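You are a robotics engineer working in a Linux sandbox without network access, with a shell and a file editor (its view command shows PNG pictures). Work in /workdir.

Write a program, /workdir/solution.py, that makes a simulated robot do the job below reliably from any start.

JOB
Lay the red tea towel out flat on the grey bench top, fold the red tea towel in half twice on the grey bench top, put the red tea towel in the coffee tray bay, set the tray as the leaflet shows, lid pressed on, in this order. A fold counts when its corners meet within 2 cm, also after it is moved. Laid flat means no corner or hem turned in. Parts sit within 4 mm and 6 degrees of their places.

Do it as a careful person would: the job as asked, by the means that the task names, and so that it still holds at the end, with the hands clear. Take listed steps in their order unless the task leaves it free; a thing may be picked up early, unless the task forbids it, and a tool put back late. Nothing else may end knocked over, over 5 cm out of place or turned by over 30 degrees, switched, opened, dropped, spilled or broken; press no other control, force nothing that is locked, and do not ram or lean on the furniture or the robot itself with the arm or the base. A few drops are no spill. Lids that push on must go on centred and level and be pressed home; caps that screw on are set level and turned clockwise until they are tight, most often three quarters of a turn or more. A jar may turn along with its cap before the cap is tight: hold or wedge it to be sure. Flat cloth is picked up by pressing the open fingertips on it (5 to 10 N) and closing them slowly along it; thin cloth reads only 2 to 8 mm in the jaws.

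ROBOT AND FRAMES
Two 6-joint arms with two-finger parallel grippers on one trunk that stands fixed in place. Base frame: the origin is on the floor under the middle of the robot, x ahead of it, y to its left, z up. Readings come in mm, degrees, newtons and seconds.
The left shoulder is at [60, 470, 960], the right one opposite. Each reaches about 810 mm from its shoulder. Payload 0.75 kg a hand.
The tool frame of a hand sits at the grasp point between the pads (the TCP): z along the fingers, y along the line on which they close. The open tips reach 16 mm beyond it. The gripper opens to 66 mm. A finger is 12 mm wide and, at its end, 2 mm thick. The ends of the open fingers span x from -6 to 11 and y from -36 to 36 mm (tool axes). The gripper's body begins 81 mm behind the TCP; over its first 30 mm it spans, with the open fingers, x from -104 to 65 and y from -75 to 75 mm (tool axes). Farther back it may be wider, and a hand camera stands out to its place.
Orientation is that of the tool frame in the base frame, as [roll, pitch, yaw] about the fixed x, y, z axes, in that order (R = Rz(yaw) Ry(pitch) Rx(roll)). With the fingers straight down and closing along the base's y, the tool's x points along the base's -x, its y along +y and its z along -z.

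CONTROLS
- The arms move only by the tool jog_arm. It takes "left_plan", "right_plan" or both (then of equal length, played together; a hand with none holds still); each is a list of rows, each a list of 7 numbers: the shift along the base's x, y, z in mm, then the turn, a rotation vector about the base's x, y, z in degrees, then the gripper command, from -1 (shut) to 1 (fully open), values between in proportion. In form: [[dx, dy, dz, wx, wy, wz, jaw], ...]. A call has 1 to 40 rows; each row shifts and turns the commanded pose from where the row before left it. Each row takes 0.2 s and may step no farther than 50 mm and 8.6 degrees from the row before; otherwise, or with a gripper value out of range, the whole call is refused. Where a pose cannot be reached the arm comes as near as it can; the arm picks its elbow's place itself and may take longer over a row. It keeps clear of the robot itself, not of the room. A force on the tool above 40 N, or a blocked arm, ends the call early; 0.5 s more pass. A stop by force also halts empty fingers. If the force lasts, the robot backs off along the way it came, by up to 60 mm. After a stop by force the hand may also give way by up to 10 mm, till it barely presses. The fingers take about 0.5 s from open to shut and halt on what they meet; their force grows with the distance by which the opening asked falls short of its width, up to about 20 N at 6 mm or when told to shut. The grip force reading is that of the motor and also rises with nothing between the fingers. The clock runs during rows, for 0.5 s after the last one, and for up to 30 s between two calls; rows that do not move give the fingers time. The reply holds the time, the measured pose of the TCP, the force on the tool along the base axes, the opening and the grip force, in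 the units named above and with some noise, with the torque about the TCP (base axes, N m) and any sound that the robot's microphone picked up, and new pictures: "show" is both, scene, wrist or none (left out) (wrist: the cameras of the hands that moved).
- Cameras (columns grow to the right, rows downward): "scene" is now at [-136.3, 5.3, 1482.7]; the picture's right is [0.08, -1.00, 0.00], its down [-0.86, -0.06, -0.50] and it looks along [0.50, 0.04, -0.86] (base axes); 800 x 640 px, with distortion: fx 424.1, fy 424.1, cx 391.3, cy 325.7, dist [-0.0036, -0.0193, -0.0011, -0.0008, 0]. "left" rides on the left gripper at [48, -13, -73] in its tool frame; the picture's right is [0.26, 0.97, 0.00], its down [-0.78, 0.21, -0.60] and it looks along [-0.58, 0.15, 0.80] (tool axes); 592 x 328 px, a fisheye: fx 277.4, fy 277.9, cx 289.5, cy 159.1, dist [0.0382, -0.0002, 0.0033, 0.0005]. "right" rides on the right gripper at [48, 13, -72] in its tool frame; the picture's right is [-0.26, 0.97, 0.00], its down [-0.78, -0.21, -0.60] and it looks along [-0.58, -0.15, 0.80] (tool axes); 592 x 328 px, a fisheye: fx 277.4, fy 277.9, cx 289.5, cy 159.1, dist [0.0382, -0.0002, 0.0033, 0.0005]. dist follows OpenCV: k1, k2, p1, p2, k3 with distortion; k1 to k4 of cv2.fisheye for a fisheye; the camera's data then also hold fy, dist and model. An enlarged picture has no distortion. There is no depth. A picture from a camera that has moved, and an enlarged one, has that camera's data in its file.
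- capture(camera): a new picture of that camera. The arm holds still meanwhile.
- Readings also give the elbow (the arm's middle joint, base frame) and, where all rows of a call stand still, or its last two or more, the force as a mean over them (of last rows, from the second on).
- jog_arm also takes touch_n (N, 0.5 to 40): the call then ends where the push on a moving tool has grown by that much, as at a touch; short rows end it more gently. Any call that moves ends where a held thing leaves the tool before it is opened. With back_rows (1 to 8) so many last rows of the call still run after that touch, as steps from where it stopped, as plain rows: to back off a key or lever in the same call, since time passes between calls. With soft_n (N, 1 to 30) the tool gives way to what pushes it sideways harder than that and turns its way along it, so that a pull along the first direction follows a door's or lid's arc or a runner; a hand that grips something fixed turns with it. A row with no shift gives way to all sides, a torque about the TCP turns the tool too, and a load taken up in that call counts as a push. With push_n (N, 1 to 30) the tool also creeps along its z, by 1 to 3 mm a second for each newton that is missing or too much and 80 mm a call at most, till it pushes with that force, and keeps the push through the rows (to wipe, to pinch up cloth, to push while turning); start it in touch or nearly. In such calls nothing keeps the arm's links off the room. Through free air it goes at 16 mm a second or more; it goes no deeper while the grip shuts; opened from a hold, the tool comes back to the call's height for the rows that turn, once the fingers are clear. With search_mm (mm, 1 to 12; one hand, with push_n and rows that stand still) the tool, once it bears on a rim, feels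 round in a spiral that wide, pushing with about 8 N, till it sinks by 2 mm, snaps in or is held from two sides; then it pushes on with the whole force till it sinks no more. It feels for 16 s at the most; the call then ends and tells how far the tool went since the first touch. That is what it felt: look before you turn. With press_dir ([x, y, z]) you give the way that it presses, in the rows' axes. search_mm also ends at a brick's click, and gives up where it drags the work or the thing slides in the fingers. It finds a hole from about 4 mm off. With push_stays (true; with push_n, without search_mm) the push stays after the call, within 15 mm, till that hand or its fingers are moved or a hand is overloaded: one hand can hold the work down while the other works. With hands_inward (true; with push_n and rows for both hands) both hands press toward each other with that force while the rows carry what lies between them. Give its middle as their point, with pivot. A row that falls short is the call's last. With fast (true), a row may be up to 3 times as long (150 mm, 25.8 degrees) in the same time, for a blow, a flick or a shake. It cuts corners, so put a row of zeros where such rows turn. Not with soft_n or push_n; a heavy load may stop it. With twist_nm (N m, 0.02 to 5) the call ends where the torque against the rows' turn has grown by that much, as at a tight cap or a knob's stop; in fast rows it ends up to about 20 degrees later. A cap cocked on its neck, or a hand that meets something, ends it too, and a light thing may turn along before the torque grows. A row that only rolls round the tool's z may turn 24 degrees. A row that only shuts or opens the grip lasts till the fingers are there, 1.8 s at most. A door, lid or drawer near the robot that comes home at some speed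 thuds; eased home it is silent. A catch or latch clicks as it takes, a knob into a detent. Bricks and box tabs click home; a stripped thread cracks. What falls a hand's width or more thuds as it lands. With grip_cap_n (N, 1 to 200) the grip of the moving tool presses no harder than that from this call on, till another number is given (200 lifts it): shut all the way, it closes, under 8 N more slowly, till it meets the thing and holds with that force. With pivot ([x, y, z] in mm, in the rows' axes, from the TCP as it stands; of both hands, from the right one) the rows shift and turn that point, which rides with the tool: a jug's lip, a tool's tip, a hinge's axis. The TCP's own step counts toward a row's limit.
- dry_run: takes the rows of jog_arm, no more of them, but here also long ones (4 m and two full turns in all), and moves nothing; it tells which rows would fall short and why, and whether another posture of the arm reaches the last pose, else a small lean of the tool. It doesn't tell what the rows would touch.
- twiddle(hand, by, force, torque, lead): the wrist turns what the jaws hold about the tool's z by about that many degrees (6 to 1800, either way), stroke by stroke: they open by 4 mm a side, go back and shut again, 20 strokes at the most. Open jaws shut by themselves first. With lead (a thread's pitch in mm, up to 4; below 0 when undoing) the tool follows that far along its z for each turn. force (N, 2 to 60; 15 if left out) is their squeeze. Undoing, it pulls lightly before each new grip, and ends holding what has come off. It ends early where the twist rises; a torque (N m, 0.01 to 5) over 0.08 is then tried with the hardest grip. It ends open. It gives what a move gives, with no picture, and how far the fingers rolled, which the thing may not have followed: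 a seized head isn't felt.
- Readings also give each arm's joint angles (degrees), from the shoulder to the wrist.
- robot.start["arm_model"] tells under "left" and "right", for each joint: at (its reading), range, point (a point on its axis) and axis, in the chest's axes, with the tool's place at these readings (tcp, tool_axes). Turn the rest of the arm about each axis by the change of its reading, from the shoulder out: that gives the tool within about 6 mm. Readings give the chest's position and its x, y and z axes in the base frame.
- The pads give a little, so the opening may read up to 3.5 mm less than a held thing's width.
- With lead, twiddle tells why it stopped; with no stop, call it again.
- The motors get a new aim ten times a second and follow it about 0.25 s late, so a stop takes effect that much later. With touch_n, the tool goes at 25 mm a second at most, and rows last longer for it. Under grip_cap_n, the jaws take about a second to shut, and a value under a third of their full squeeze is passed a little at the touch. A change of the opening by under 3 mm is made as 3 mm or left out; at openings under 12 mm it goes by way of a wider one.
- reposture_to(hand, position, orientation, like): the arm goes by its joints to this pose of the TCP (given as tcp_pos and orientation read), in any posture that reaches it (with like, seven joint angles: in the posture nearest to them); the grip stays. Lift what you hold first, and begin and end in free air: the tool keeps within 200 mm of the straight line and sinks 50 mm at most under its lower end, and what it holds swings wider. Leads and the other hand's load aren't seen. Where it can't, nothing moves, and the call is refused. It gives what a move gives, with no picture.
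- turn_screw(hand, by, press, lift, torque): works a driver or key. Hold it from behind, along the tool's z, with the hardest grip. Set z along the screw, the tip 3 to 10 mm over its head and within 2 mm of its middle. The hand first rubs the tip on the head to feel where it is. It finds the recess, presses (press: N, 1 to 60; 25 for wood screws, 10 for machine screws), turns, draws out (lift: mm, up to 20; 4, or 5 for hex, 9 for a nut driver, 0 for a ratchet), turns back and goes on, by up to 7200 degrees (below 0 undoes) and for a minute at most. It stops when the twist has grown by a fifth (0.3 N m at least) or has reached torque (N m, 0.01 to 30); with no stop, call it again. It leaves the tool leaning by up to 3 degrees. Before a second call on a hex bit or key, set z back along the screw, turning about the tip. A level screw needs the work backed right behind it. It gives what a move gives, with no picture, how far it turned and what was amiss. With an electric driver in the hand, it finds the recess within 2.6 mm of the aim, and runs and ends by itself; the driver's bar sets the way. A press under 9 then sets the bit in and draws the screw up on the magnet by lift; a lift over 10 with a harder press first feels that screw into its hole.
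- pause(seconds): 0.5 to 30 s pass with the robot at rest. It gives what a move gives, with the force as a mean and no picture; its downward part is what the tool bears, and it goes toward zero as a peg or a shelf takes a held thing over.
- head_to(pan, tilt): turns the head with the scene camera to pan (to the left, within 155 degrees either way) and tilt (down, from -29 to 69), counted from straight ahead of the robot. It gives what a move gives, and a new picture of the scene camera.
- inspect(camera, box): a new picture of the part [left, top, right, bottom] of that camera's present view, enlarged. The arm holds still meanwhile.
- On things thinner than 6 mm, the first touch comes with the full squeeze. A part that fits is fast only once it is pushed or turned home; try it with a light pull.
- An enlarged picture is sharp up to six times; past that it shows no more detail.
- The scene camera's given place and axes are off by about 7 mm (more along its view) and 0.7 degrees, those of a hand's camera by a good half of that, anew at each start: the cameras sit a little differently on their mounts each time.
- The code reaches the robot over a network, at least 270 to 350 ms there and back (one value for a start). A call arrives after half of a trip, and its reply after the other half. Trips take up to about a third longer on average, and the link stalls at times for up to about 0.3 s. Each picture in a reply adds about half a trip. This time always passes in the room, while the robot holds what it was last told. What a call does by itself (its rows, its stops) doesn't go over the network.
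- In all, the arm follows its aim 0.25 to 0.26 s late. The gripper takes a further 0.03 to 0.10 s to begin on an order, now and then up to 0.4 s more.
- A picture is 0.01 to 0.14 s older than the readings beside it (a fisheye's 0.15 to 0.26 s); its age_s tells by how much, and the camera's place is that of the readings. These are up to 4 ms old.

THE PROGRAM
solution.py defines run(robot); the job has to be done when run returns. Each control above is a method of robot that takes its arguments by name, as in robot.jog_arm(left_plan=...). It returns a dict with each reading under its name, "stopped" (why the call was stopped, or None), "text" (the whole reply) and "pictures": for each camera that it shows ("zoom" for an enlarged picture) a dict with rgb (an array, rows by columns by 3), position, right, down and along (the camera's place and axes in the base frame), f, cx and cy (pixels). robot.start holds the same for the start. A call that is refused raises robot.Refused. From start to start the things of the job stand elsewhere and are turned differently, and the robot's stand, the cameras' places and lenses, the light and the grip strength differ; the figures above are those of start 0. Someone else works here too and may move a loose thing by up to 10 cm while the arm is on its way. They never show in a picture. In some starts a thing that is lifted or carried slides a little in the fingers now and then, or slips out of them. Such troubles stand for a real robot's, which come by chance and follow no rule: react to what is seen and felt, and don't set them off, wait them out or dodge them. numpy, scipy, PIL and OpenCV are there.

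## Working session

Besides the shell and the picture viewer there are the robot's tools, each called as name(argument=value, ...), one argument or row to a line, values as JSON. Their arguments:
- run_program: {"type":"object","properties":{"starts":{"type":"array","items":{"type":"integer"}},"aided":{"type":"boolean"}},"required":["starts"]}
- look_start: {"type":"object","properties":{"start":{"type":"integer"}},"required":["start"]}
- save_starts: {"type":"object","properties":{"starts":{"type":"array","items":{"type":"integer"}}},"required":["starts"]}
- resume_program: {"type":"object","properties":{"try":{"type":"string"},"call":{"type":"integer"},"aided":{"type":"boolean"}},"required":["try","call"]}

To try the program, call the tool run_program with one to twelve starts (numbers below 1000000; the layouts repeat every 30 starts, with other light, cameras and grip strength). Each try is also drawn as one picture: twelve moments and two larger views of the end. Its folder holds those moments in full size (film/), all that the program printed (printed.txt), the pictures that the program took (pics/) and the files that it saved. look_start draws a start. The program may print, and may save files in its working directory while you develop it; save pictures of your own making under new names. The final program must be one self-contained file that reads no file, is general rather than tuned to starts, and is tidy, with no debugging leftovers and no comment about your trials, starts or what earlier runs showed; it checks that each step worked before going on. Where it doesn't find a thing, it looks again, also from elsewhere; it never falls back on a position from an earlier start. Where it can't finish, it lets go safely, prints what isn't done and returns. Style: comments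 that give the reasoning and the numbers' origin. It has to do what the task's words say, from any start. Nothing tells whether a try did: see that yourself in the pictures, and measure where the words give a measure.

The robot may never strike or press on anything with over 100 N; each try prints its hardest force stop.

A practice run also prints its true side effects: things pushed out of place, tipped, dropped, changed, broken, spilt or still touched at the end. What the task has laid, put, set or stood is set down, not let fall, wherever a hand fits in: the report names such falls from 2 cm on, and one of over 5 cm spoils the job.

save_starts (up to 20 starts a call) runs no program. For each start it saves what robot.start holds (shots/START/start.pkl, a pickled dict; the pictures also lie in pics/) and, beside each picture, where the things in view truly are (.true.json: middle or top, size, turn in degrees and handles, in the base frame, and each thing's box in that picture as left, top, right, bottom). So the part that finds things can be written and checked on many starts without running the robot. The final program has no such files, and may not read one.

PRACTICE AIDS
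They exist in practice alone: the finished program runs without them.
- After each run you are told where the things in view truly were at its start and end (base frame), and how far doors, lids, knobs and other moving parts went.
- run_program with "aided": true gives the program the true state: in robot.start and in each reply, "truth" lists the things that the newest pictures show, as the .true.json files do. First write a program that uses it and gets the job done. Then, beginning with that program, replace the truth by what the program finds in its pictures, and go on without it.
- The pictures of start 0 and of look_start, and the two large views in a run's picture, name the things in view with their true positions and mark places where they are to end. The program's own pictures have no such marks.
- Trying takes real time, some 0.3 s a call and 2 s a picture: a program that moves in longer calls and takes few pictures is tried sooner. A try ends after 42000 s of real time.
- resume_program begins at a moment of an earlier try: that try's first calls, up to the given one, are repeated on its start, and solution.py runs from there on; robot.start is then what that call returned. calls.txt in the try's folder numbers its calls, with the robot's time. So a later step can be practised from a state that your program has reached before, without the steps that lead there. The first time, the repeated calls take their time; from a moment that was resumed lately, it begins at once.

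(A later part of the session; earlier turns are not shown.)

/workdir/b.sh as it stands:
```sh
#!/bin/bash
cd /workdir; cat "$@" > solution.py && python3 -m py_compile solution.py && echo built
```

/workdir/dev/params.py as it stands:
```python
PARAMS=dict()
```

```bash
cd /workdir; wc -l dev/*.py; cat bp.sh; cat dev/core.py
```

```text
   228 dev/cloth.py
   369 dev/core.py
   311 dev/crock.py
    77 dev/dbg.py
     6 dev/e.py
     7 dev/e1.py
     8 dev/e10.py
    18 dev/e11.py
     4 dev/e2.py
    12 dev/e3.py
     9 dev/e4.py
     4 dev/e5.py
    11 dev/e6.py
     9 dev/e7.py
    22 dev/e8.py
     9 dev/e9.py
    13 dev/e_play.py
    10 dev/e_x.py
   150 dev/fit.py
   204 dev/fold.py
   155 dev/lay.py
   163 dev/lib0.py
     1 dev/params.py
    86 dev/pinch.py
   200 dev/see.py
   214 dev/spread.py
   115 dev/things.py
   169 dev/towel.py
   150 dev/towel_old.py
    46 dev/vis.py
     5 dev/wrap.py
  2785 total
cd /workdir; echo "PARAMS=dict($2)" > dev/params.py; ./b.sh dev/core.py dev/fit.py dev/things.py dev/see.py dev/cloth.py dev/spread.py dev/fold.py dev/crock.py dev/dbg.py dev/params.py dev/$1.py dev/wrap.py
import copy

import cv2
import numpy as np
from scipy import ndimage
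from scipy.optimize import least_squares, linear_sum_assignment
from scipy.spatial import cKDTree
from scipy.spatial.transform import Rotation

# ---------------------------------------------------------------------------
# Geometry (mm, degrees, base frame)
# ---------------------------------------------------------------------------

UP = np.array([0.0, 0.0, 1.0])


def vec(*a):
    return np.array(a, float)


def unit(v):
    v = np.asarray(v, float)
    return v / (np.linalg.norm(v) + 1e-12)


def flat(v):
    return vec(v[0], v[1], 0)


def at_height(p, z):
    return vec(p[0], p[1], z)


def dist(a, b):
    """Distance as seen from above."""
    return float(np.hypot(a[0] - b[0], a[1] - b[1]))


def heading(v):
    return float(np.degrees(np.arctan2(v[1], v[0])))


def toward(deg):
    return vec(np.cos(np.radians(deg)), np.sin(np.radians(deg)), 0)


def wrap(deg):
    return (deg + 180) % 360 - 180


def turn(axis, deg):
    return Rotation.from_rotvec(unit(axis) * deg, degrees=True).as_matrix()


def about_y(deg):
    return turn([0, 1, 0], deg)


def about_z(deg):
    return turn(UP, deg)


def rotation_vector(R):
    return Rotation.from_matrix(R).as_rotvec(degrees=True)


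def between(R0, R1, t):
    return Rotation.from_rotvec(rotation_vector(R1 @ R0.T) * t, degrees=True).as_matrix() @ R0


def down(camera_side):
    """Fingers straight down, the hand camera (tool x) toward the given heading."""
    return about_z(camera_side + 180) @ about_y(180)


def leaning(R, way, deg):
    """R with the fingertips swung toward the horizontal direction `way`."""
    return turn(np.cross(flat(way), UP), deg) @ R


# ---------------------------------------------------------------------------
# Cameras
# ---------------------------------------------------------------------------

class View:
    """One picture with the geometry of the camera that took it."""

    def __init__(self, pic):
        self.rgb = np.ascontiguousarray(pic["rgb"])
        self.position = np.array(pic["position"], float)
        self.axes = np.column_stack([pic["right"], pic["down"], pic["along"]]).astype(float)
        self.f = vec(pic["f"], pic.get("fy", pic["f"]))
        self.centre = vec(pic["cx"], pic["cy"])
        self.k = np.array(pic.get("dist", np.zeros(5)), float)
        self.fisheye = pic.get("model") == "fisheye"

    def corrected(self, error):
        """The same picture from a camera shifted (mm) and turned (degrees) about its own axes."""
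        view = copy.copy(self)
        view.position = self.position + self.axes @ error[:3]
        view.axes = self.axes @ Rotation.from_rotvec(error[3:], degrees=True).as_matrix()
        return view

    def _bend(self, xy):
        x, y = xy[..., 0], xy[..., 1]
        k1, k2, p1, p2, k3 = self.k
        r2 = x * x + y * y
        s = 1 + r2 * (k1 + r2 * (k2 + r2 * k3))
        return np.stack([x * s + 2 * p1 * x * y + p2 * (r2 + 2 * x * x),
                         y * s + p1 * (r2 + 2 * y * y) + 2 * p2 * x * y], -1)

    def _spread(self, t):
        return 1 + sum(k * t ** (2 * i + 2) for i, k in enumerate(self.k))

    def pixel(self, points):
        d = (np.asarray(points, float) - self.position) @ self.axes
        if self.fisheye:
            r = np.hypot(d[..., 0], d[..., 1]) + 1e-9
            t = np.arctan2(r, d[..., 2])
            xy = d[..., :2] * (t * self._spread(t) / r)[..., None]
        else:
            xy = self._bend(d[..., :2] / np.maximum(d[..., 2:], 1e-3))
        return self.centre + self.f * xy

    def ray(self, uv):
        seen = (np.asarray(uv, float) - self.centre) / self.f
        if self.fisheye:
            r = np.linalg.norm(seen, axis=-1, keepdims=True) + 1e-9
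            t = r
            for _ in range(6):
                t = r / self._spread(t)
            d = np.concatenate([seen / r * np.sin(t), np.cos(t)], -1)
        else:
            xy = seen
            for _ in range(6):
                xy = xy + seen - self._bend(xy)
            d = np.concatenate([xy, np.ones_like(xy[..., :1])], -1)
            d /= np.linalg.norm(d, axis=-1, keepdims=True)
        return d @ self.axes.T

    def on_level(self, uv, z):
        d = self.ray(uv)
        return self.position + d * ((z - self.position[2]) / np.minimum(d[..., 2], -1e-3))[..., None]


# ---------------------------------------------------------------------------
# Arms
# ---------------------------------------------------------------------------

# Link lengths and the upper arm's crank, as robot.start["arm_model"] gives them.
UPPER_ARM, FOREARM, HAND, CRANK = 305.9, 300.0, 200.0, 11.31
TIP = 16.0          # the fingertips reach this far beyond the TCP
TIPS = vec(4, 0, TIP)
# Outline of a finger's end as its camera sees it (tool axes, y from the jaw's face), measured in a hand picture.
FINGER = np.array([[13.2, 8.5, -4], [9, 1, TIP], [9, 0.3, TIP], [-1, 0.3, TIP], [-5.4, 0.3, -9]])
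FULL_WIDTH = 66.0
# Half the play that friction leaves between aim and reading in waist, shoulder and elbow.
PLAY = vec(0.25, 0.58, 0.48)
# The joints' stiffness in N mm per degree, which matches how the force grows when the hand presses.
STIFFNESS = vec(750, 4600, 4000, 175, 650, 175)


class Arm:
    """One arm. Every move is planned from the measured pose, with the joints' play taken up."""

    def __init__(self, bot, name):
        self.bot, self.name = bot, name
        self.side = 1 if name == "left" else -1
        self.shoulder = vec(60, 470 * self.side, 960)
        self.slack = np.zeros(3)    # the side of its play on which each joint rests, -1 to 1
        self.strain = np.zeros(6)   # how far each joint's command lies beyond it while the hand bears on something
        self.jaw = 1.0 if self.width > 30 else -1.0
        self.camera_error = np.zeros(6)

    p = property(lambda self: np.array(self.bot.now[self.name + "_tcp_pos"], float))
    R = property(lambda self: Rotation.from_euler("xyz", self.bot.now[self.name + "_orientation"], degrees=True).as_matrix())
    tips = property(lambda self: self.p + self.R @ TIPS)
    width = property(lambda self: self.bot.now[self.name + "_gripper_width"])
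    force = property(lambda self: np.array(self.bot.now[self.name + "_ft_force"], float))

    def bearing(self, p):
        return heading(flat(p) - self.shoulder)

    def radial(self, p, pitch, roll=0):
        """The tool in the arm's own plane: pitch 0 is level, 90 down; roll 0 has the camera below."""
        return about_z(self.bearing(p)) @ about_y(90 + pitch) @ about_z(roll)

    def joints(self, p, R):
        """Waist, shoulder, elbow, forearm roll, wrist pitch and wrist roll for a pose."""
        w = p - HAND * R[:, 2] - self.shoulder
        d = min(np.linalg.norm(w), UPPER_ARM + FOREARM - 0.01)
        lift = np.degrees(np.arccos((UPPER_ARM ** 2 + d * d - FOREARM ** 2) / (2 * UPPER_ARM * d)))
        bend = np.degrees(np.arccos((d * d - UPPER_ARM ** 2 - FOREARM ** 2) / (2 * UPPER_ARM * FOREARM)))
        waist = heading(w)
        shoulder = np.degrees(np.arctan2(np.hypot(w[0], w[1]), w[2])) - lift - CRANK
        M = (about_z(waist) @ about_y(shoulder + bend + CRANK)).T @ R
        pitch, roll = np.degrees(np.arccos(np.clip(M[2, 2], -1, 1))), heading(M[:, 2])
        N = (about_z(roll) @ about_y(pitch)).T @ M
        return vec(waist, shoulder, bend + CRANK, roll, pitch, heading(N[:, 0]))

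    def pose(self, q):
        waist = about_z(q[0])
        fore = waist @ about_y(q[1] + q[2])
        R = fore @ about_z(q[3]) @ about_y(q[4]) @ about_z(q[5])
        upper = waist @ about_y(q[1] + CRANK)
        return self.shoulder + UPPER_ARM * upper[:, 2] + FOREARM * fore[:, 2] + HAND * R[:, 2], R

    def reaches(self, p, R):
        """True with a few degrees in hand at the shoulder (70), elbow and wrist (126, 175) limits."""
        q = self.joints(p, R)
        return q[1] < 66 and q[2] > 28 and abs(q[3]) < 168 and 8 < q[4] < 121 and abs(q[5]) < 168

    def _aim(self, p, R):
        """The command that brings the arm to rest at a pose, given its sag and its play."""
        q = self.joints(p, R) + self.strain
        q[:3] += vec(0, -0.0022 * dist(p, self.shoulder), -0.5) + PLAY * self.slack
        return self.pose(q)

    def aims(self, way):
        """Commands for the present pose and for each (p, R) of a way."""
        p0, R0 = self.p, self.R
        out = [self._aim(p0, R0)]
        self.strain = np.zeros(6)
        for p, R in way:
            p, R = np.asarray(p, float), R0 if R is None else R
            t = 1 - min(1.0, 15 / (np.linalg.norm(p - p0) + 1e-6))
            change = (self.joints(p, R) - self.joints(p0 + (p - p0) * t, between(R0, R, t)))[:3]
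            self.slack = np.where(np.abs(change) > 0.09, np.sign(change), self.slack)
            out.append(self._aim(p, R))
            p0, R0 = p, R
        return out

    def arc(self, p, R, n=8, start=None):
        """Waypoints along which all joints turn evenly, so that the wrist never flips."""
        q0, q1 = self.joints(*(start or (self.p, self.R))), self.joints(p, R)
        return [self.pose(q0 + (q1 - q0) * t) for t in np.linspace(0, 1, n + 1)[1:]]

    def move(self, *way, **how):
        return self.bot.move({self: way}, **how)

    def go(self, p, R=None, **how):
        return self.move((p, R), **how)

    def bear(self, p, R, **how):
        """Aim at a pose below a surface: the soft arm then presses with 0.5 to 1.3 N for each mm."""
        reply = self.go(p, R, **how)
        if not reply["stopped"]:
            self.strain = self.joints(p, R) - self.joints(self.p, self.R)
        return reply

    def load(self, force):
        """Press with the fingertips by so much more. Each joint takes up just its share, so they do not skid."""
        q = self.joints(self.p, self.R)
        levers = np.array([(p + R @ TIPS - self.tips) / np.radians(0.1) for p, R in map(self.pose, q + 0.1 * np.eye(6))])
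        p0, R0 = self.pose(q + self.strain)
        self.strain = self.strain + levers @ force / STIFFNESS
        p1, R1 = self.pose(q + self.strain)
        if self.rows([[*(p1 - p0) / 3, *rotation_vector(R1 @ R0.T) / 3, self.jaw]] * 3 + still(self, 3))["stopped"]:
            self.strain = np.zeros(6)
        return self.strain.any()

    def settle(self, p, R, within=1.5, tries=4, **how):
        """Go to a pose and correct until the reading agrees with it."""
        for _ in range(tries):
            self.go(p, R, **how)
            if np.linalg.norm(self.p - p) < within:
                break

    def rows(self, rows, **options):
        return self.bot.rows({self: rows}, **options)

    def grip(self, width, **options):
        return self.rows([[0, 0, 0, 0, 0, 0, jaw_for(width)]], **options)

    def swing(self, p, R, **how):
        return self.move(*self.arc(p, R), **how)

    def look(self):
        return View(self.bot.call("capture", camera=self.name)["pictures"][self.name]).corrected(self.camera_error)

    def calibrate(self):
        """Find the open fingertips in the hand's picture and put its camera right by them.

        The fingers are dark, so this needs something lighter behind them; it tells whether that was so."""
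        view = View(self.bot.call("capture", camera=self.name)["pictures"][self.name])
        light = np.log(cv2.GaussianBlur(view.rgb.max(2).astype(np.float32), (0, 0), 0.7) + 10)
        points, seen, search = [], [], 26
        for side in (-1, 1):
            outline = self.p + ((FINGER + [0, self.width / 2, 0]) * [1, side, 1]) @ self.R.T
            uv = view.pixel(outline)
            left, top = origin = np.floor(uv.min(0)).astype(int) - 5
            columns, rows = np.ceil(uv.max(0)).astype(int) + 6 - origin
            edge = np.zeros((rows, columns), np.float32)
            for a, b in zip(uv[:-1], uv[1:]):
                outward = 1.5 * side * unit([a[1] - b[1], b[0] - a[0]])
                for point in np.linspace(a, b, 2 * int(np.linalg.norm(b - a)) + 2):
                    for sign in (1, -1):
                        edge[tuple(np.round(point + sign * outward - origin).astype(int)[::-1])] += sign
            window = light[top - search:top + rows + search, left - search:left + columns + search]
            _, contrast, _, at = cv2.minMaxLoc(cv2.matchTemplate(window, edge / edge.clip(0).sum(), cv2.TM_CCORR))
            if contrast < 0.4:
                return False
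            points.append(outline[2])
            seen.append(uv[2] + at - search)
        likely = vec(2.5, 2.5, 4, 0.35, 0.35, 0.35)     # the size of the mount's errors, as specified
        self.camera_error = least_squares(
            lambda e: np.concatenate([(view.corrected(e).pixel(points) - seen).ravel(), e / likely]), np.zeros(6)).x
        return True


def still(arm, n):
    return [[0, 0, 0, 0, 0, 0, arm.jaw]] * n


def jaw_for(width):
    return float(np.clip(2 * width / FULL_WIDTH - 1, -1, 1))


class Bot:
    """The robot with its latest readings."""

    def __init__(self, robot):
        self.robot = robot
        self.now = dict(robot.start)
        self.scene = View(robot.start["pictures"]["scene"]) if "scene" in robot.start.get("pictures", {}) else None
        self.scene_error = np.zeros(6)
        self.left, self.right = Arm(self, "left"), Arm(self, "right")

    def call(self, control, **arguments):
        reply = getattr(self.robot, control)(**arguments)
        self.now.update(reply)
        if "scene" in reply.get("pictures", {}):
            self.scene = View(reply["pictures"]["scene"]).corrected(self.scene_error)
        return reply

    def rows(self, plans, **options):
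        for arm, rows in plans.items():
            arm.jaw = rows[-1][6]
        return self.call("jog_arm", **{arm.name + "_plan": np.array(rows, float).tolist() for arm, rows in plans.items()},
                         **options)

    def move(self, ways, step=35, twist=7.5, width=None, **options):
        """Move one arm or both in step through their waypoints; `step` is mm per 0.2 s row."""
        aims = {arm: arm.aims(way) for arm, way in ways.items()}
        plans = {arm: [] for arm in ways}
        for i in range(len(next(iter(ways.values())))):
            legs = {arm: np.concatenate([a[i + 1][0] - a[i][0], rotation_vector(a[i + 1][1] @ a[i][1].T)])
                    for arm, a in aims.items()}
            n = int(np.ceil(max(max(np.linalg.norm(leg[:3]) / step, np.linalg.norm(leg[3:]) / twist, 1)
                                for leg in legs.values())))
            for arm, leg in legs.items():
                if width is not None:
                    arm.jaw = jaw_for(width)
                plans[arm] += [(leg / n).tolist() + [arm.jaw]] * n
        for first in range(0, len(next(iter(plans.values()))), 40):
            reply = self.rows({arm: rows[first:first + 40] for arm, rows in plans.items()}, **options)
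            if reply["stopped"]:
                break
        return reply

    def zoom(self, point, size):
        """An enlarged picture, `size` scene pixels wide, around a point."""
        rows, columns = self.scene.rgb.shape[:2]
        half = np.minimum(vec(size, 0.8 * size), vec(columns, rows)) / 2
        middle = np.clip(self.scene.pixel(point), half, vec(columns, rows) - half)
        box = [int(a) for a in (*(middle - half), *(middle + half))]
        return View(self.call("inspect", camera="scene", box=box)["pictures"]["zoom"]).corrected(self.scene_error)
```

```bash
cd /workdir; cat dev/cloth.py
```

```text
# ---------------------------------------------------------------------------
# Handling cloth
# ---------------------------------------------------------------------------

AHEAD = vec(1, 0, 0)


def pressing(newtons):
    return dict(push_n=newtons, press_dir=[0, 0, -1])


def holding(arm):
    """Empty jaws shut to 0.0 mm, or stop short of that with no force. One layer of cloth reads 1 to 2 mm."""
    return arm.jaw < -0.9 and arm.width > 0.3 and arm.bot.now[arm.name + "_grasp_force"] > 0.8


def keep(*arms):
    if not all(map(holding, arms)):
        L('   widths',[a.width for a in arms])
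        raise Undone("the towel left the fingers")


def travel(arm, p, R, height=880):
    """A way to a pose: straight up to a height that clears everything on the bench, across, and down."""
    start = at_height(arm.p, max(arm.p[2], height)), arm.R
    return [start, *arm.arc(at_height(p, max(p[2], height)), R, start=start), (p, R)]


def reaching(arm, tips, R):
    """The pose with the fingertips at a point, swung outward from R only as far as the reach demands."""
    for lean in range(0, 60, 3):
        Q = leaning(R, toward(arm.bearing(tips)), lean)
        roll = arm.joints(tips - Q @ TIPS, Q)[5]
        Q = Q @ about_z(np.clip(roll, -165, 165) - roll)
        if arm.reaches(tips - Q @ TIPS, Q):
            break
    return tips - Q @ TIPS, Q


def upright(arm, spot, closing, tilts=(-9, 6), side=None):
    """Fingers closing along a level direction, leaning about it only as far as the reach demands."""
    if side is None:
        side = max(heading(closing) + vec(90, -90), key=lambda side: abs(wrap(side - arm.bearing(spot))))
    outward = toward(side) * np.sign(toward(side) @ (spot - arm.shoulder))
    for lean in range(0, 46, 3):
        R = leaning(down(side), outward, lean)
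        if all(arm.reaches(at_height(spot, BENCH - 4) - TIP * R[:, 2], leaning(R, closing, tilt)) for tilt in tilts):
            return R
    raise Undone("it lies out of reach")


def park(bot, *arms):
    """Take hands to the sides, out of the head's view."""
    ways = {}
    for arm in arms:
        p = vec(300, 680 * arm.side, 1040)
        ways[arm] = travel(arm, p, arm.radial(p, 90, np.clip(arm.joints(arm.p, arm.R)[5], -90, 90)), 900)
    bot.move(ways, step=48, twist=8.4)


def try_pinch(bot, hems, Rs, thick):
    Rs, skid, touch, plans = dict(Rs), {}, {}, {}

    def over(arm, height, tilt=0):
        R = leaning(Rs[arm], hems[arm].inward, tilt)
        return at_height(hems[arm].spot - skid.get(arm, 0), height) - R @ TIPS, R

    def aim(arm, reach):
        slope = Rs[arm][2, 1] * flat(Rs[arm][:, 1])
        return hems[arm].align(arm.look(), reach, lambda p: touch[arm] + (p - arm.tips) @ slope)
    bot.move({arm: travel(arm, *over(arm, BENCH + 45, -9), 880 if dist(arm.tips, hem.spot) > 50 else 0)
              for arm, hem in hems.items()}, width=FULL_WIDTH, step=45)
    for arm, hem in hems.items():
        arm.calibrate()
        hem.f=hem.align(arm.look(), 32)
    for arm, hem in hems.items():
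        # The hand's true lean is off by some degrees, and a finger that hovers catches nothing. So it lands
        # on its inner finger and rolls over until the torque tells that the outer one bears too.
        arm.move(over(arm, BENCH + 25, -9), over(arm, BENCH + 13, -9), step=12, width=hem.width + 6)
        arm.rows(still(arm, 6), **pressing(6))
        arm.rows([[0, 0, 0, *(0.8 * np.cross(hem.inward, UP)), arm.jaw]] * 23, twist_nm=0.15, **pressing(6))
        hem.lv=rotation_vector(arm.R@Rs[arm].T)@np.cross(hem.inward,UP)
        Rs[arm], touch[arm] = arm.R, arm.tips[2]
        skid[arm] = 5 * toward(arm.bearing(arm.tips))   # the soft arm slides outward as it presses
        arm.move((arm.p + 20 * UP, None), over(arm, touch[arm] + 14), step=12, width=hem.width)
    for arm, hem in hems.items():
        f=aim(arm, 25); o=[]
        for last in (False, False, True):
            arm.settle(*over(arm, touch[arm] + 6), within=1, tries=3, step=8)
            arm.rows(still(arm, 8), **pressing(12))
            aim(arm, 8)
            miss = flat(arm.tips) - hem.spot; o+=['%.1f/%.1f'%(miss@hem.inward,miss@hem.leg)]
            if last or abs(miss @ hem.inward) < hem.leeway and abs(miss @ hem.leg) < 3 * hem.leeway:
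                break
            skid[arm] += miss
            arm.go(arm.p + 14 * UP, step=8)
        L('    ',arm.name[0],'shift',hem.f[:2],f[:2],'level %.1f z %.0f miss'%(hem.lv,touch[arm]),*o)
        # Closing, the hand follows so that the inner finger keeps its place, and rolls to keep the outer one down.
        widths = np.append(np.linspace(arm.width, 12, 7), [0, 0, 0])
        rolls = np.diff(np.degrees(thick / np.maximum(widths, 14))) + 0.3 * (np.arange(9) == 0)
        plans[arm] = still(arm, 4) + [[*(less / 2 * hem.inward), *(roll * np.cross(hem.inward, UP)), jaw_for(width)]
                                      for less, roll, width in zip(-np.diff(widths), rolls, widths[1:])]
    bot.rows(plans, grip_cap_n=18, **pressing(12)); w=[a.width for a in hems]
    bot.move({arm: [(arm.p + 30 * UP, None)] for arm in hems}, step=8); [held(a,hems[a]) for a in hems]


def pinch(bot, hems, Rs=None, thick=1.0, tries=3):
    """Pinch the cloth, {arm: Hem}, and raise it a little. A hand that comes up empty tries again further in."""
    Rs = Rs or {arm: upright(arm, hem.spot, hem.inward) for arm, hem in hems.items()}
    for _ in range(tries):
        try_pinch(bot, hems, Rs, thick)
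        hems = {arm: hem for arm, hem in hems.items() if not holding(arm)}
        if not hems:
            return
        for hem in hems.values():
            hem.depth += 3
    raise Undone("the cloth could not be pinched")


class Pair:
    """Both hands on one edge of the towel, moved as one."""

    def __init__(self, bot, span, Rs):
        """`Rs` are the hands' orientations for when the edge runs from right to left."""
        self.bot, self.span, self.Rs, self.arms = bot, span, Rs, (bot.left, bot.right)

    def pose(self, arm, tips, ahead, lean):
        return reaching(arm, tips, leaning(about_z(ahead) @ self.Rs[arm], toward(ahead), lean))

    def go(self, *way, **how):
        """Waypoints are (the middle between the fingertips, the heading square to the edge, the lean along it)."""
        self.bot.move({arm: [self.pose(arm, middle + arm.side * self.span / 2 * toward(ahead + 90), ahead, lean)
                             for middle, ahead, lean in way] for arm in self.arms}, **how)
        keep(*self.arms)


def drag(bot, paths):
    """Slide the towel under the shut fingertips, {arm: ten points}. Its layers cling to each other more than to the bench."""
    def pose(arm, p, z):
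        return reaching(arm, at_height(p, z), leaning(down(arm.bearing(p) + 180), toward(arm.bearing(p)), 12))
    bot.move({arm: travel(arm, *pose(arm, path[0], BENCH + 40)) for arm, path in paths.items()}, width=0, step=45)
    bot.move({arm: [pose(arm, path[0], BENCH + 12)] for arm, path in paths.items()}, step=10)
    bot.rows({arm: still(arm, 8) for arm in paths}, **pressing(3))
    for k in (1, 4, 7):
        bot.move({arm: [pose(arm, p, arm.tips[2]) for p in path[k:k + 3]] for arm, path in paths.items()}, step=4, **pressing(3))
    bot.move({arm: [(arm.p + 45 * UP, None)] for arm in paths}, step=12)
    park(bot, *paths)


def comb_out(bot, arms, way, length):
    """Open just enough to let the cloth run, and stroke its edge flat in leaving."""
    bot.move({arm: [(arm.p, None)] for arm in arms}, width=16)
    bot.call("pause", seconds=0.5)
    bot.move({arm: [reaching(arm, arm.tips + step, arm.R) for step in
                    (0.45 * length * way - 6 * UP, length * way - 8 * UP, length * way + 30 * UP)] for arm in arms}, step=8)


def hang(bot, holder, twist):
    """Hold the towel up so that its lowest corner is at a handy height, and return about where that is."""
    def hold(z):
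        p = vec(350, 30 * holder.side, z)
        holder.swing(p, about_z(twist * holder.side) @ holder.radial(p, (1400 - z) * 0.18), step=25)
        bot.call("pause", seconds=1)
        keep(holder)
    hold(1400)
    below = holder.p[2] - neck(bot.zoom(at_height(holder.p, 1120), 440), holder.p)[2]
    hold(np.clip(1150 + below, 1340, 1480))
    return at_height(holder.p, max(holder.p[2] - below, 1020))


def catch_pose(arm, p):
    return about_z(-20 * arm.side) @ arm.radial(p, -25, 180)


def wait_pose(arm):
    p = at_height(arm.shoulder + 420 * toward(-38 * arm.side), 1150)
    return p, catch_pose(arm, p)


def neck(view, near):
    """The middle of the hanging towel 20 mm above its lowest point, on the upright plane through `near`."""
    points = hanging_outline(view, near)
    low, across = lowest(points), np.cross(UP, unit(flat(near - view.position)))
    band = (points[(np.abs(points[:, 2] - low[2] - 20) < 3) & (np.hypot(*(points - low)[:, :2].T) < 60)] - low) @ across
    return low + 20 * UP + across * (band.min(initial=20) + band.max(initial=-20)) / 2


def catch(bot, arm, holder, twist, deeper):
    """Take the lowest corner of the hanging towel. Returns how far below the holder it hung, or 0."""
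    spot = hang(bot, holder, twist)
    plumb = holder.p; z0=spot[2]
    R = catch_pose(arm, spot)
    ahead = unit(flat(R[:, 2]))
    across = np.cross(UP, ahead)
    # The hand's true place is centimetres off up here, so it goes by its own camera: four looks from
    # side to side, of which only those count that show the corner between the fingers.
    origins, rays = [], []
    for k in range(9):
        arm.go(spot - 110 * ahead + (0, 25, -42, 42)[len(rays)] * across - 30 * UP, R, width=FULL_WIDTH)
        view = arm.look()
        seen = neck(view, spot)
        if abs((view.position + 95 * unit(seen - view.position) - arm.p) @ R[:, 1]) < 27 and abs(seen[2] - spot[2]) < 45:
            origins.append(view.position)
            rays.append(unit(seen - view.position))
            seen, miss = meet(origins, rays) if len(rays) > 1 else (seen, 0)
        spot = np.clip(seen, at_height(plumb - 130, 990), plumb + (130, 130, -90))
        if len(rays) == 4:
            break
    arm.go(spot - 50 * ahead - 42 * UP, R)
    grasp = neck(arm.look(), spot) + deeper * ahead
    arm.move((grasp - 45 * UP - 30 * ahead, R), (grasp - 45 * UP, R), (grasp - 15 * UP, R), step=20)
    arm.go(grasp, R, step=8)
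    arm.grip(0); arm.look(); C=corners(bot); L(_n[0],'  catch',arm.name[0],'z0 %.0f'%z0,spot,'k %d miss %.1f len %.0f w %.1f'%(k,miss,plumb[2]-spot[2],arm.width),'true d',np.sort(np.linalg.norm(C-holder.p,axis=1)).round(),np.linalg.norm(C-arm.p,axis=1).min().round())
    if holding(arm):
        return plumb[2] - spot[2]
    arm.grip(FULL_WIDTH)
    arm.go(spot - 110 * ahead - 50 * UP, R)
    return 0


def hand_over(bot, holder, taker):
    """The holder lets go, beside the other hand so that the towel falls clear of it."""
    high, low = vec(360, 110 * holder.side, 1300), vec(360, 110 * taker.side, 1200)
    bot.move({holder: holder.arc(high, holder.radial(high, 30)), taker: taker.arc(low, taker.radial(low, 35, 60 * taker.side))})
    holder.grip(FULL_WIDTH)
    holder.go(holder.p - 90 * toward(holder.bearing(high)))
    p = vec(380, 60 * taker.side, 1320)
    taker.swing(p, taker.radial(p, 20))
```

```bash
cd /workdir; cat dev/spread.py
```

```text
# ---------------------------------------------------------------------------
# The work place
# ---------------------------------------------------------------------------

class Site:
    """The tray, the leaflet, and the patch of bench where the towel is worked.

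    Both hands reach the bench only where the tray stands, so the tray goes to the left for that time."""

    def __init__(self, bot):
        self.bot = bot
        park(bot, bot.left, bot.right)
        bot.call("head_to", pan=-5, tilt=50)
        edges = Edges(bot.scene)
        tray, merit = search(edges, TRAY_EDGES, lattice(range(330, 560, 8), range(-250, 150, 8), range(-8, 9, 4)), [5, 5, 2])
        self.home = self.tray = calibrate_scene(bot, tray)
        bot.call("head_to", pan=8, tilt=47)
        self.leaflet, merit = search(Edges(bot.scene), LEAFLET_EDGES, self.home * (1, 1, 0)
                                     + lattice(range(130, 330, 8), range(-220, 60, 8), range(-12, 13, 3)), [5, 5, 2])
        x, y, _ = self.home
        self.edge = x - 150 - self.bench_beyond(vec(x - 150, y + 100, BENCH), -AHEAD)
        self.aside = y + np.clip(self.bench_beyond(vec(x + 170, y + 300, BENCH), toward(90)) + 120, 400, 545)
        # The near hem lies where the hands clear the platform, and the far one keeps off the leaflet's foot.
        self.near = max(self.edge + 25, min(290, self.leaflet[0] - 50 - WIDTH))
        self.middle = float(np.clip(0, y + 35, self.aside - 185 - LENGTH / 2 - 30))
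        L('site',self.home,self.leaflet,'%.2f edge %.0f aside %.0f near %.0f middle %.0f'%(merit,self.edge,self.aside-y,self.near,self.middle))

    def bench_beyond(self, start, way):
        """How far the pale bench top shows from a point on it in a direction."""
        view = self.bot.scene
        band = grid(start + 300 * way, way, np.cross(UP, way), 300, 60)
        light = np.percentile(sample(view, view.rgb.min(2).astype(np.float32), band), 80, axis=1)
        return float(np.count_nonzero(light > 0.62 * np.percentile(light[:200], 90)))

    def towel(self):
        """The towel as the head sees it: first anywhere on the bench, then enlarged."""
        self.bot.call("capture", camera="scene")
        ring = Spread(self.bot.scene).ring
        pixels = self.bot.scene.pixel(ring)
        return Spread(self.bot.zoom((ring.min(0) + ring.max(0)) / 2, (np.ptp(pixels, axis=0) * (1, 1.25)).max() + 60))

    def pull_tray(self, arm, wall, y):
        """Draw the tray along by the left (1) or the right (-1) wall until its middle is at y. Pushed, it would slew."""
        start = at_height(placed(vec(0, 182.5 * wall, 0), self.tray), 757)
        end = vec(self.home[0], y + 182.5 * wall, 759)
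        def pose(tips):
            R = upright(arm, tips, toward(90), [0], 180)
            return tips - R @ TIPS, R
        arm.move(*travel(arm, *pose(start + 45 * UP)), width=56, step=45)
        arm.settle(*pose(start + 25 * UP), within=3, tries=2)
        arm.go(*pose(start), step=12)
        arm.grip(0); w=arm.width
        if arm.width > 3:
            arm.move(*[pose(tips) for tips in np.linspace(start, end, 7)[1:]], step=20)
            self.tray = vec(self.home[0], arm.tips[1] - 182.5 * wall, 0)
        arm.grip(24)
        arm.go(arm.p + 45 * UP, step=15); L(_n[0],'  tray w',w,self.tray)

    def see_tray(self):
        self.bot.call("head_to", pan=8 + 25 * (self.tray[1] > 200), tilt=47)
        self.tray, m = find_tray(self.bot, self.tray); L('   tray seen',self.tray,'%.2f'%m)

    is_clear = property(lambda self: self.tray[1] > self.aside - 35)

    def clear(self):
        """Take the tray aside."""
        for _ in range(4):
            if self.is_clear:
                return
            self.pull_tray(self.bot.left, 1, self.aside)
            park(self.bot, self.bot.left)
            self.see_tray()
            self.bot.call("head_to", pan=8, tilt=47)
        raise Undone("the tray would not slide aside")


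# ---------------------------------------------------------------------------
# Laying the towel out
# ---------------------------------------------------------------------------

def pick_up(bot, site):
    """Pinch the towel wherever it lies. Returns the hand that holds it."""
    for attempt in range(6):
        heap = site.towel()
        spots = heap.ring.mean(0) + RANDOM.normal(0, 25 + 10 * attempt, (30, 3)) * (1, 1, 0)
        spot = max(spots, key=lambda p: min(heap.depth(p), 45) - 0.2 * dist(p, (400, p[1])))
        arm = bot.left if spot[1] > -40 else bot.right
        try:
            pinch(bot, {arm: Patch(spot, toward(arm.bearing(spot) + 90 + (0, 35, -35)[attempt % 3]))}, thick=2, tries=1)
            return arm
        except Undone:
            arm.grip(FULL_WIDTH)
            park(bot, arm)
    raise Undone("the towel could not be picked up")


def take_diagonal(bot, site, holder):
    """Get two opposite corners into the hands. What hangs lowest is a corner, and from there the opposite one."""
    holder.go(*reaching(holder, at_height(holder.tips, max(holder.tips[2], 1020)), holder.R), step=25)
    p = vec(380, np.clip(holder.p[1], -60, 280), 1350)
    holder.swing(p, holder.radial(p, 10), step=30)
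    keep(holder)
    for _ in range(6):
        taker = bot.right if holder is bot.left else bot.left
        if holder is bot.right:
            site.clear()
        taker.swing(*wait_pose(taker), step=45, width=FULL_WIDTH)
        for twist, deeper in ((0, -4), (22, 6), (-20, -14), (10, 0)):
            length = catch(bot, taker, holder, twist, deeper)
            if length:
                break
        else:
            break
        if length > LENGTH - 5 and site.is_clear:
            return
        hand_over(bot, holder, taker)
        holder = taker
    raise Undone("two opposite corners could not be caught")


def lay_triangle(bot, site):
    """Stretch the diagonal and lay it down, both halves trailing."""
    arms = bot.left, bot.right
    x, y = max(site.near, 290), max(site.middle, site.home[1] + 75)
    ways = {arm: vec(350, y + 130 * arm.side, 1200) for arm in arms}
    bot.move({arm: arm.arc(p, arm.radial(p, 25, -125 * arm.side)) for arm, p in ways.items()}, step=25)
    pair = Pair(bot, 455, {arm: down(-90 * arm.side) for arm in arms})
    bot.move({arm: arm.arc(*pair.pose(arm, vec(x + 30, y + 160 * arm.side, 1085), 0, 25)) for arm in arms}, step=25)
    pair.go((vec(x + 30, y, 1085), 0, 25), step=12); bot.zoom(vec(x+30,y,980),400)
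    pair.go(*[(vec(x + dx, y, BENCH + z), 0, 25) for dx, z in ((-20, 250), (20, 200), (115, 115), (235, 35))], step=20)
    pair.span = 425     # let go under tension, the cloth would spring back in a heap
    pair.go((vec(x + 255, y, BENCH + 28), 0, 25), step=10)


def let_go(bot, arm):
    arm.grip(40)
    arm.move((arm.p + vec(0, 30 * arm.side, 10), None), (arm.p + vec(0, 30 * arm.side, 80), None))
    park(bot, arm)


def take_long_hem(bot, site):
    """Each tip of the triangle shares a long hem with the farther hand. The other hand takes the uppermost tip."""
    triangle, choices = site.towel(), []; pt(bot,'triangle')
    for tip in triangle.corners:
        keeper, arm = sorted((bot.left, bot.right), key=lambda arm: -dist(arm.tips, tip.point))
        legs = sorted(tip.legs, key=lambda leg: -leg @ (keeper.tips - tip.point))
        if 60 < tip.angle < 120 and tip.point[0] < keeper.tips[0] - 110 and 0.72 < dist(keeper.tips, tip.point) / LENGTH < 1.05:
            choices.append((hem_shows(triangle.view, tip.point, legs[0], 230), keeper, arm, Hem(tip.point, *legs, depth=26))); L('   tip',tip.point[:2],'ang %.0f blunt %.0f d %.0f shows %.2f'%(tip.angle,tip.blunt,dist(keeper.tips,tip.point),choices[-1][0]))
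    shows, keeper, arm, hem = max(choices, key=lambda choice: choice[0], default=(0, None, None, None))
    if shows < 0.7:
        raise Undone("no tip of the triangle lies free")
    let_go(bot, arm)
    pinch(bot, {arm: hem})
    return Pair(bot, LENGTH - hem.along - 10, {either: down(90 * arm.side) for either in (arm, keeper)})


def lay_sheet(bot, site, pair):
    """Hang the towel from its long hem and draw it down onto the bench, away from the robot.

    The way starts shallow, which bends the bottom hem back before it bears weight and could tuck under."""
    hang, span = WIDTH - 24, pair.span
    def at(x, z, lean=15):
        return vec(site.near + x, site.middle, BENCH + z), 0, lean
    pair.span = span - 25
    pair.go(at(60, hang + 70), step=25)
    pair.span = span
    pair.go(at(-20, hang + 50), step=15); bot.zoom(vec(site.near-20,site.middle,920),400)
    pair.go(at(-63, hang + 30), at(-63, hang + 14), step=12)
    bot.call("pause", seconds=1)
    pair.go(at(40, hang - 32), at(hang - 22, 30, 10), at(hang - 4, 20, 10), step=15); bot.zoom(vec(430,site.middle,740),300)
    comb_out(bot, pair.arms, AHEAD, 36)
    park(bot, *pair.arms)


def flaws(sheet):
    """By how many mm the outline falls short of a flat towel's, at its worst corner or side."""
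    a, b, c, d = corners = sheet.quad()
    sides = [LENGTH - dist(a.point, b.point), LENGTH - dist(c.point, d.point), WIDTH - dist(a.point, c.point), WIDTH - dist(b.point, d.point)]
    L('   sides short',np.array(sides),'blunt',np.array([k.blunt for k in corners]),'ang',np.array([k.angle for k in corners]).round(),'area %.3f'%(sheet.area/LENGTH/WIDTH),len(sheet.corners))
    return max(*sides, *[1.5 * k.blunt for k in corners], 200 * (1 - sheet.area / LENGTH / WIDTH))


def take_near_hem(bot, sheet):
    """Pinch the near long hem at both of its corners."""
    a, b, _, _ = sheet.quad()
    if dist(a.point, b.point) < LENGTH - 60 or abs(heading(a.point - b.point) - 90) > 25:
        raise Undone("the near hem does not lie free")
    hems = {arm: Hem(c.point, *sorted(c.legs, key=lambda leg: leg[0]), along=22 + max(0, c.blunt - 5))
            for arm, c in ((bot.left, a), (bot.right, b))}
    pinch(bot, hems)
    return Pair(bot, LENGTH - 2 - sum(hem.along for hem in hems.values()), {arm: down(90 * arm.side) for arm in hems}), hems


def one_hand(bot):
    """After a mishap: free all hands but one that still holds the towel, and return that one."""
    holder = max((arm for arm in (bot.left, bot.right) if holding(arm)), key=lambda arm: RANDOM.random(), default=None)
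    for arm in (bot.left, bot.right):
        if arm is not holder:
            let_go(bot, arm)
    return holder


def lay_flat(bot, site, holder=None):
    """Laying by the near hem turns the towel over, so what was creased in the fingers then hangs free."""
    take_diagonal(bot, site, holder or pick_up(bot, site)); L(_n[0],'DIAGONAL',bot.now['clock'])
    lay_triangle(bot, site); L(_n[0],'TRIANGLE')
    pair = take_long_hem(bot, site); L(_n[0],'LONG HEM')
    for _ in range(4):
        lay_sheet(bot, site, pair)
        sheet = site.towel(); pt(bot,'SHEET')
        if flaws(sheet) < 11:
            return sheet
        pair, _ = take_near_hem(bot, sheet); L(_n[0],'NEAR HEM')
    raise Undone("the towel does not lie flat")
```

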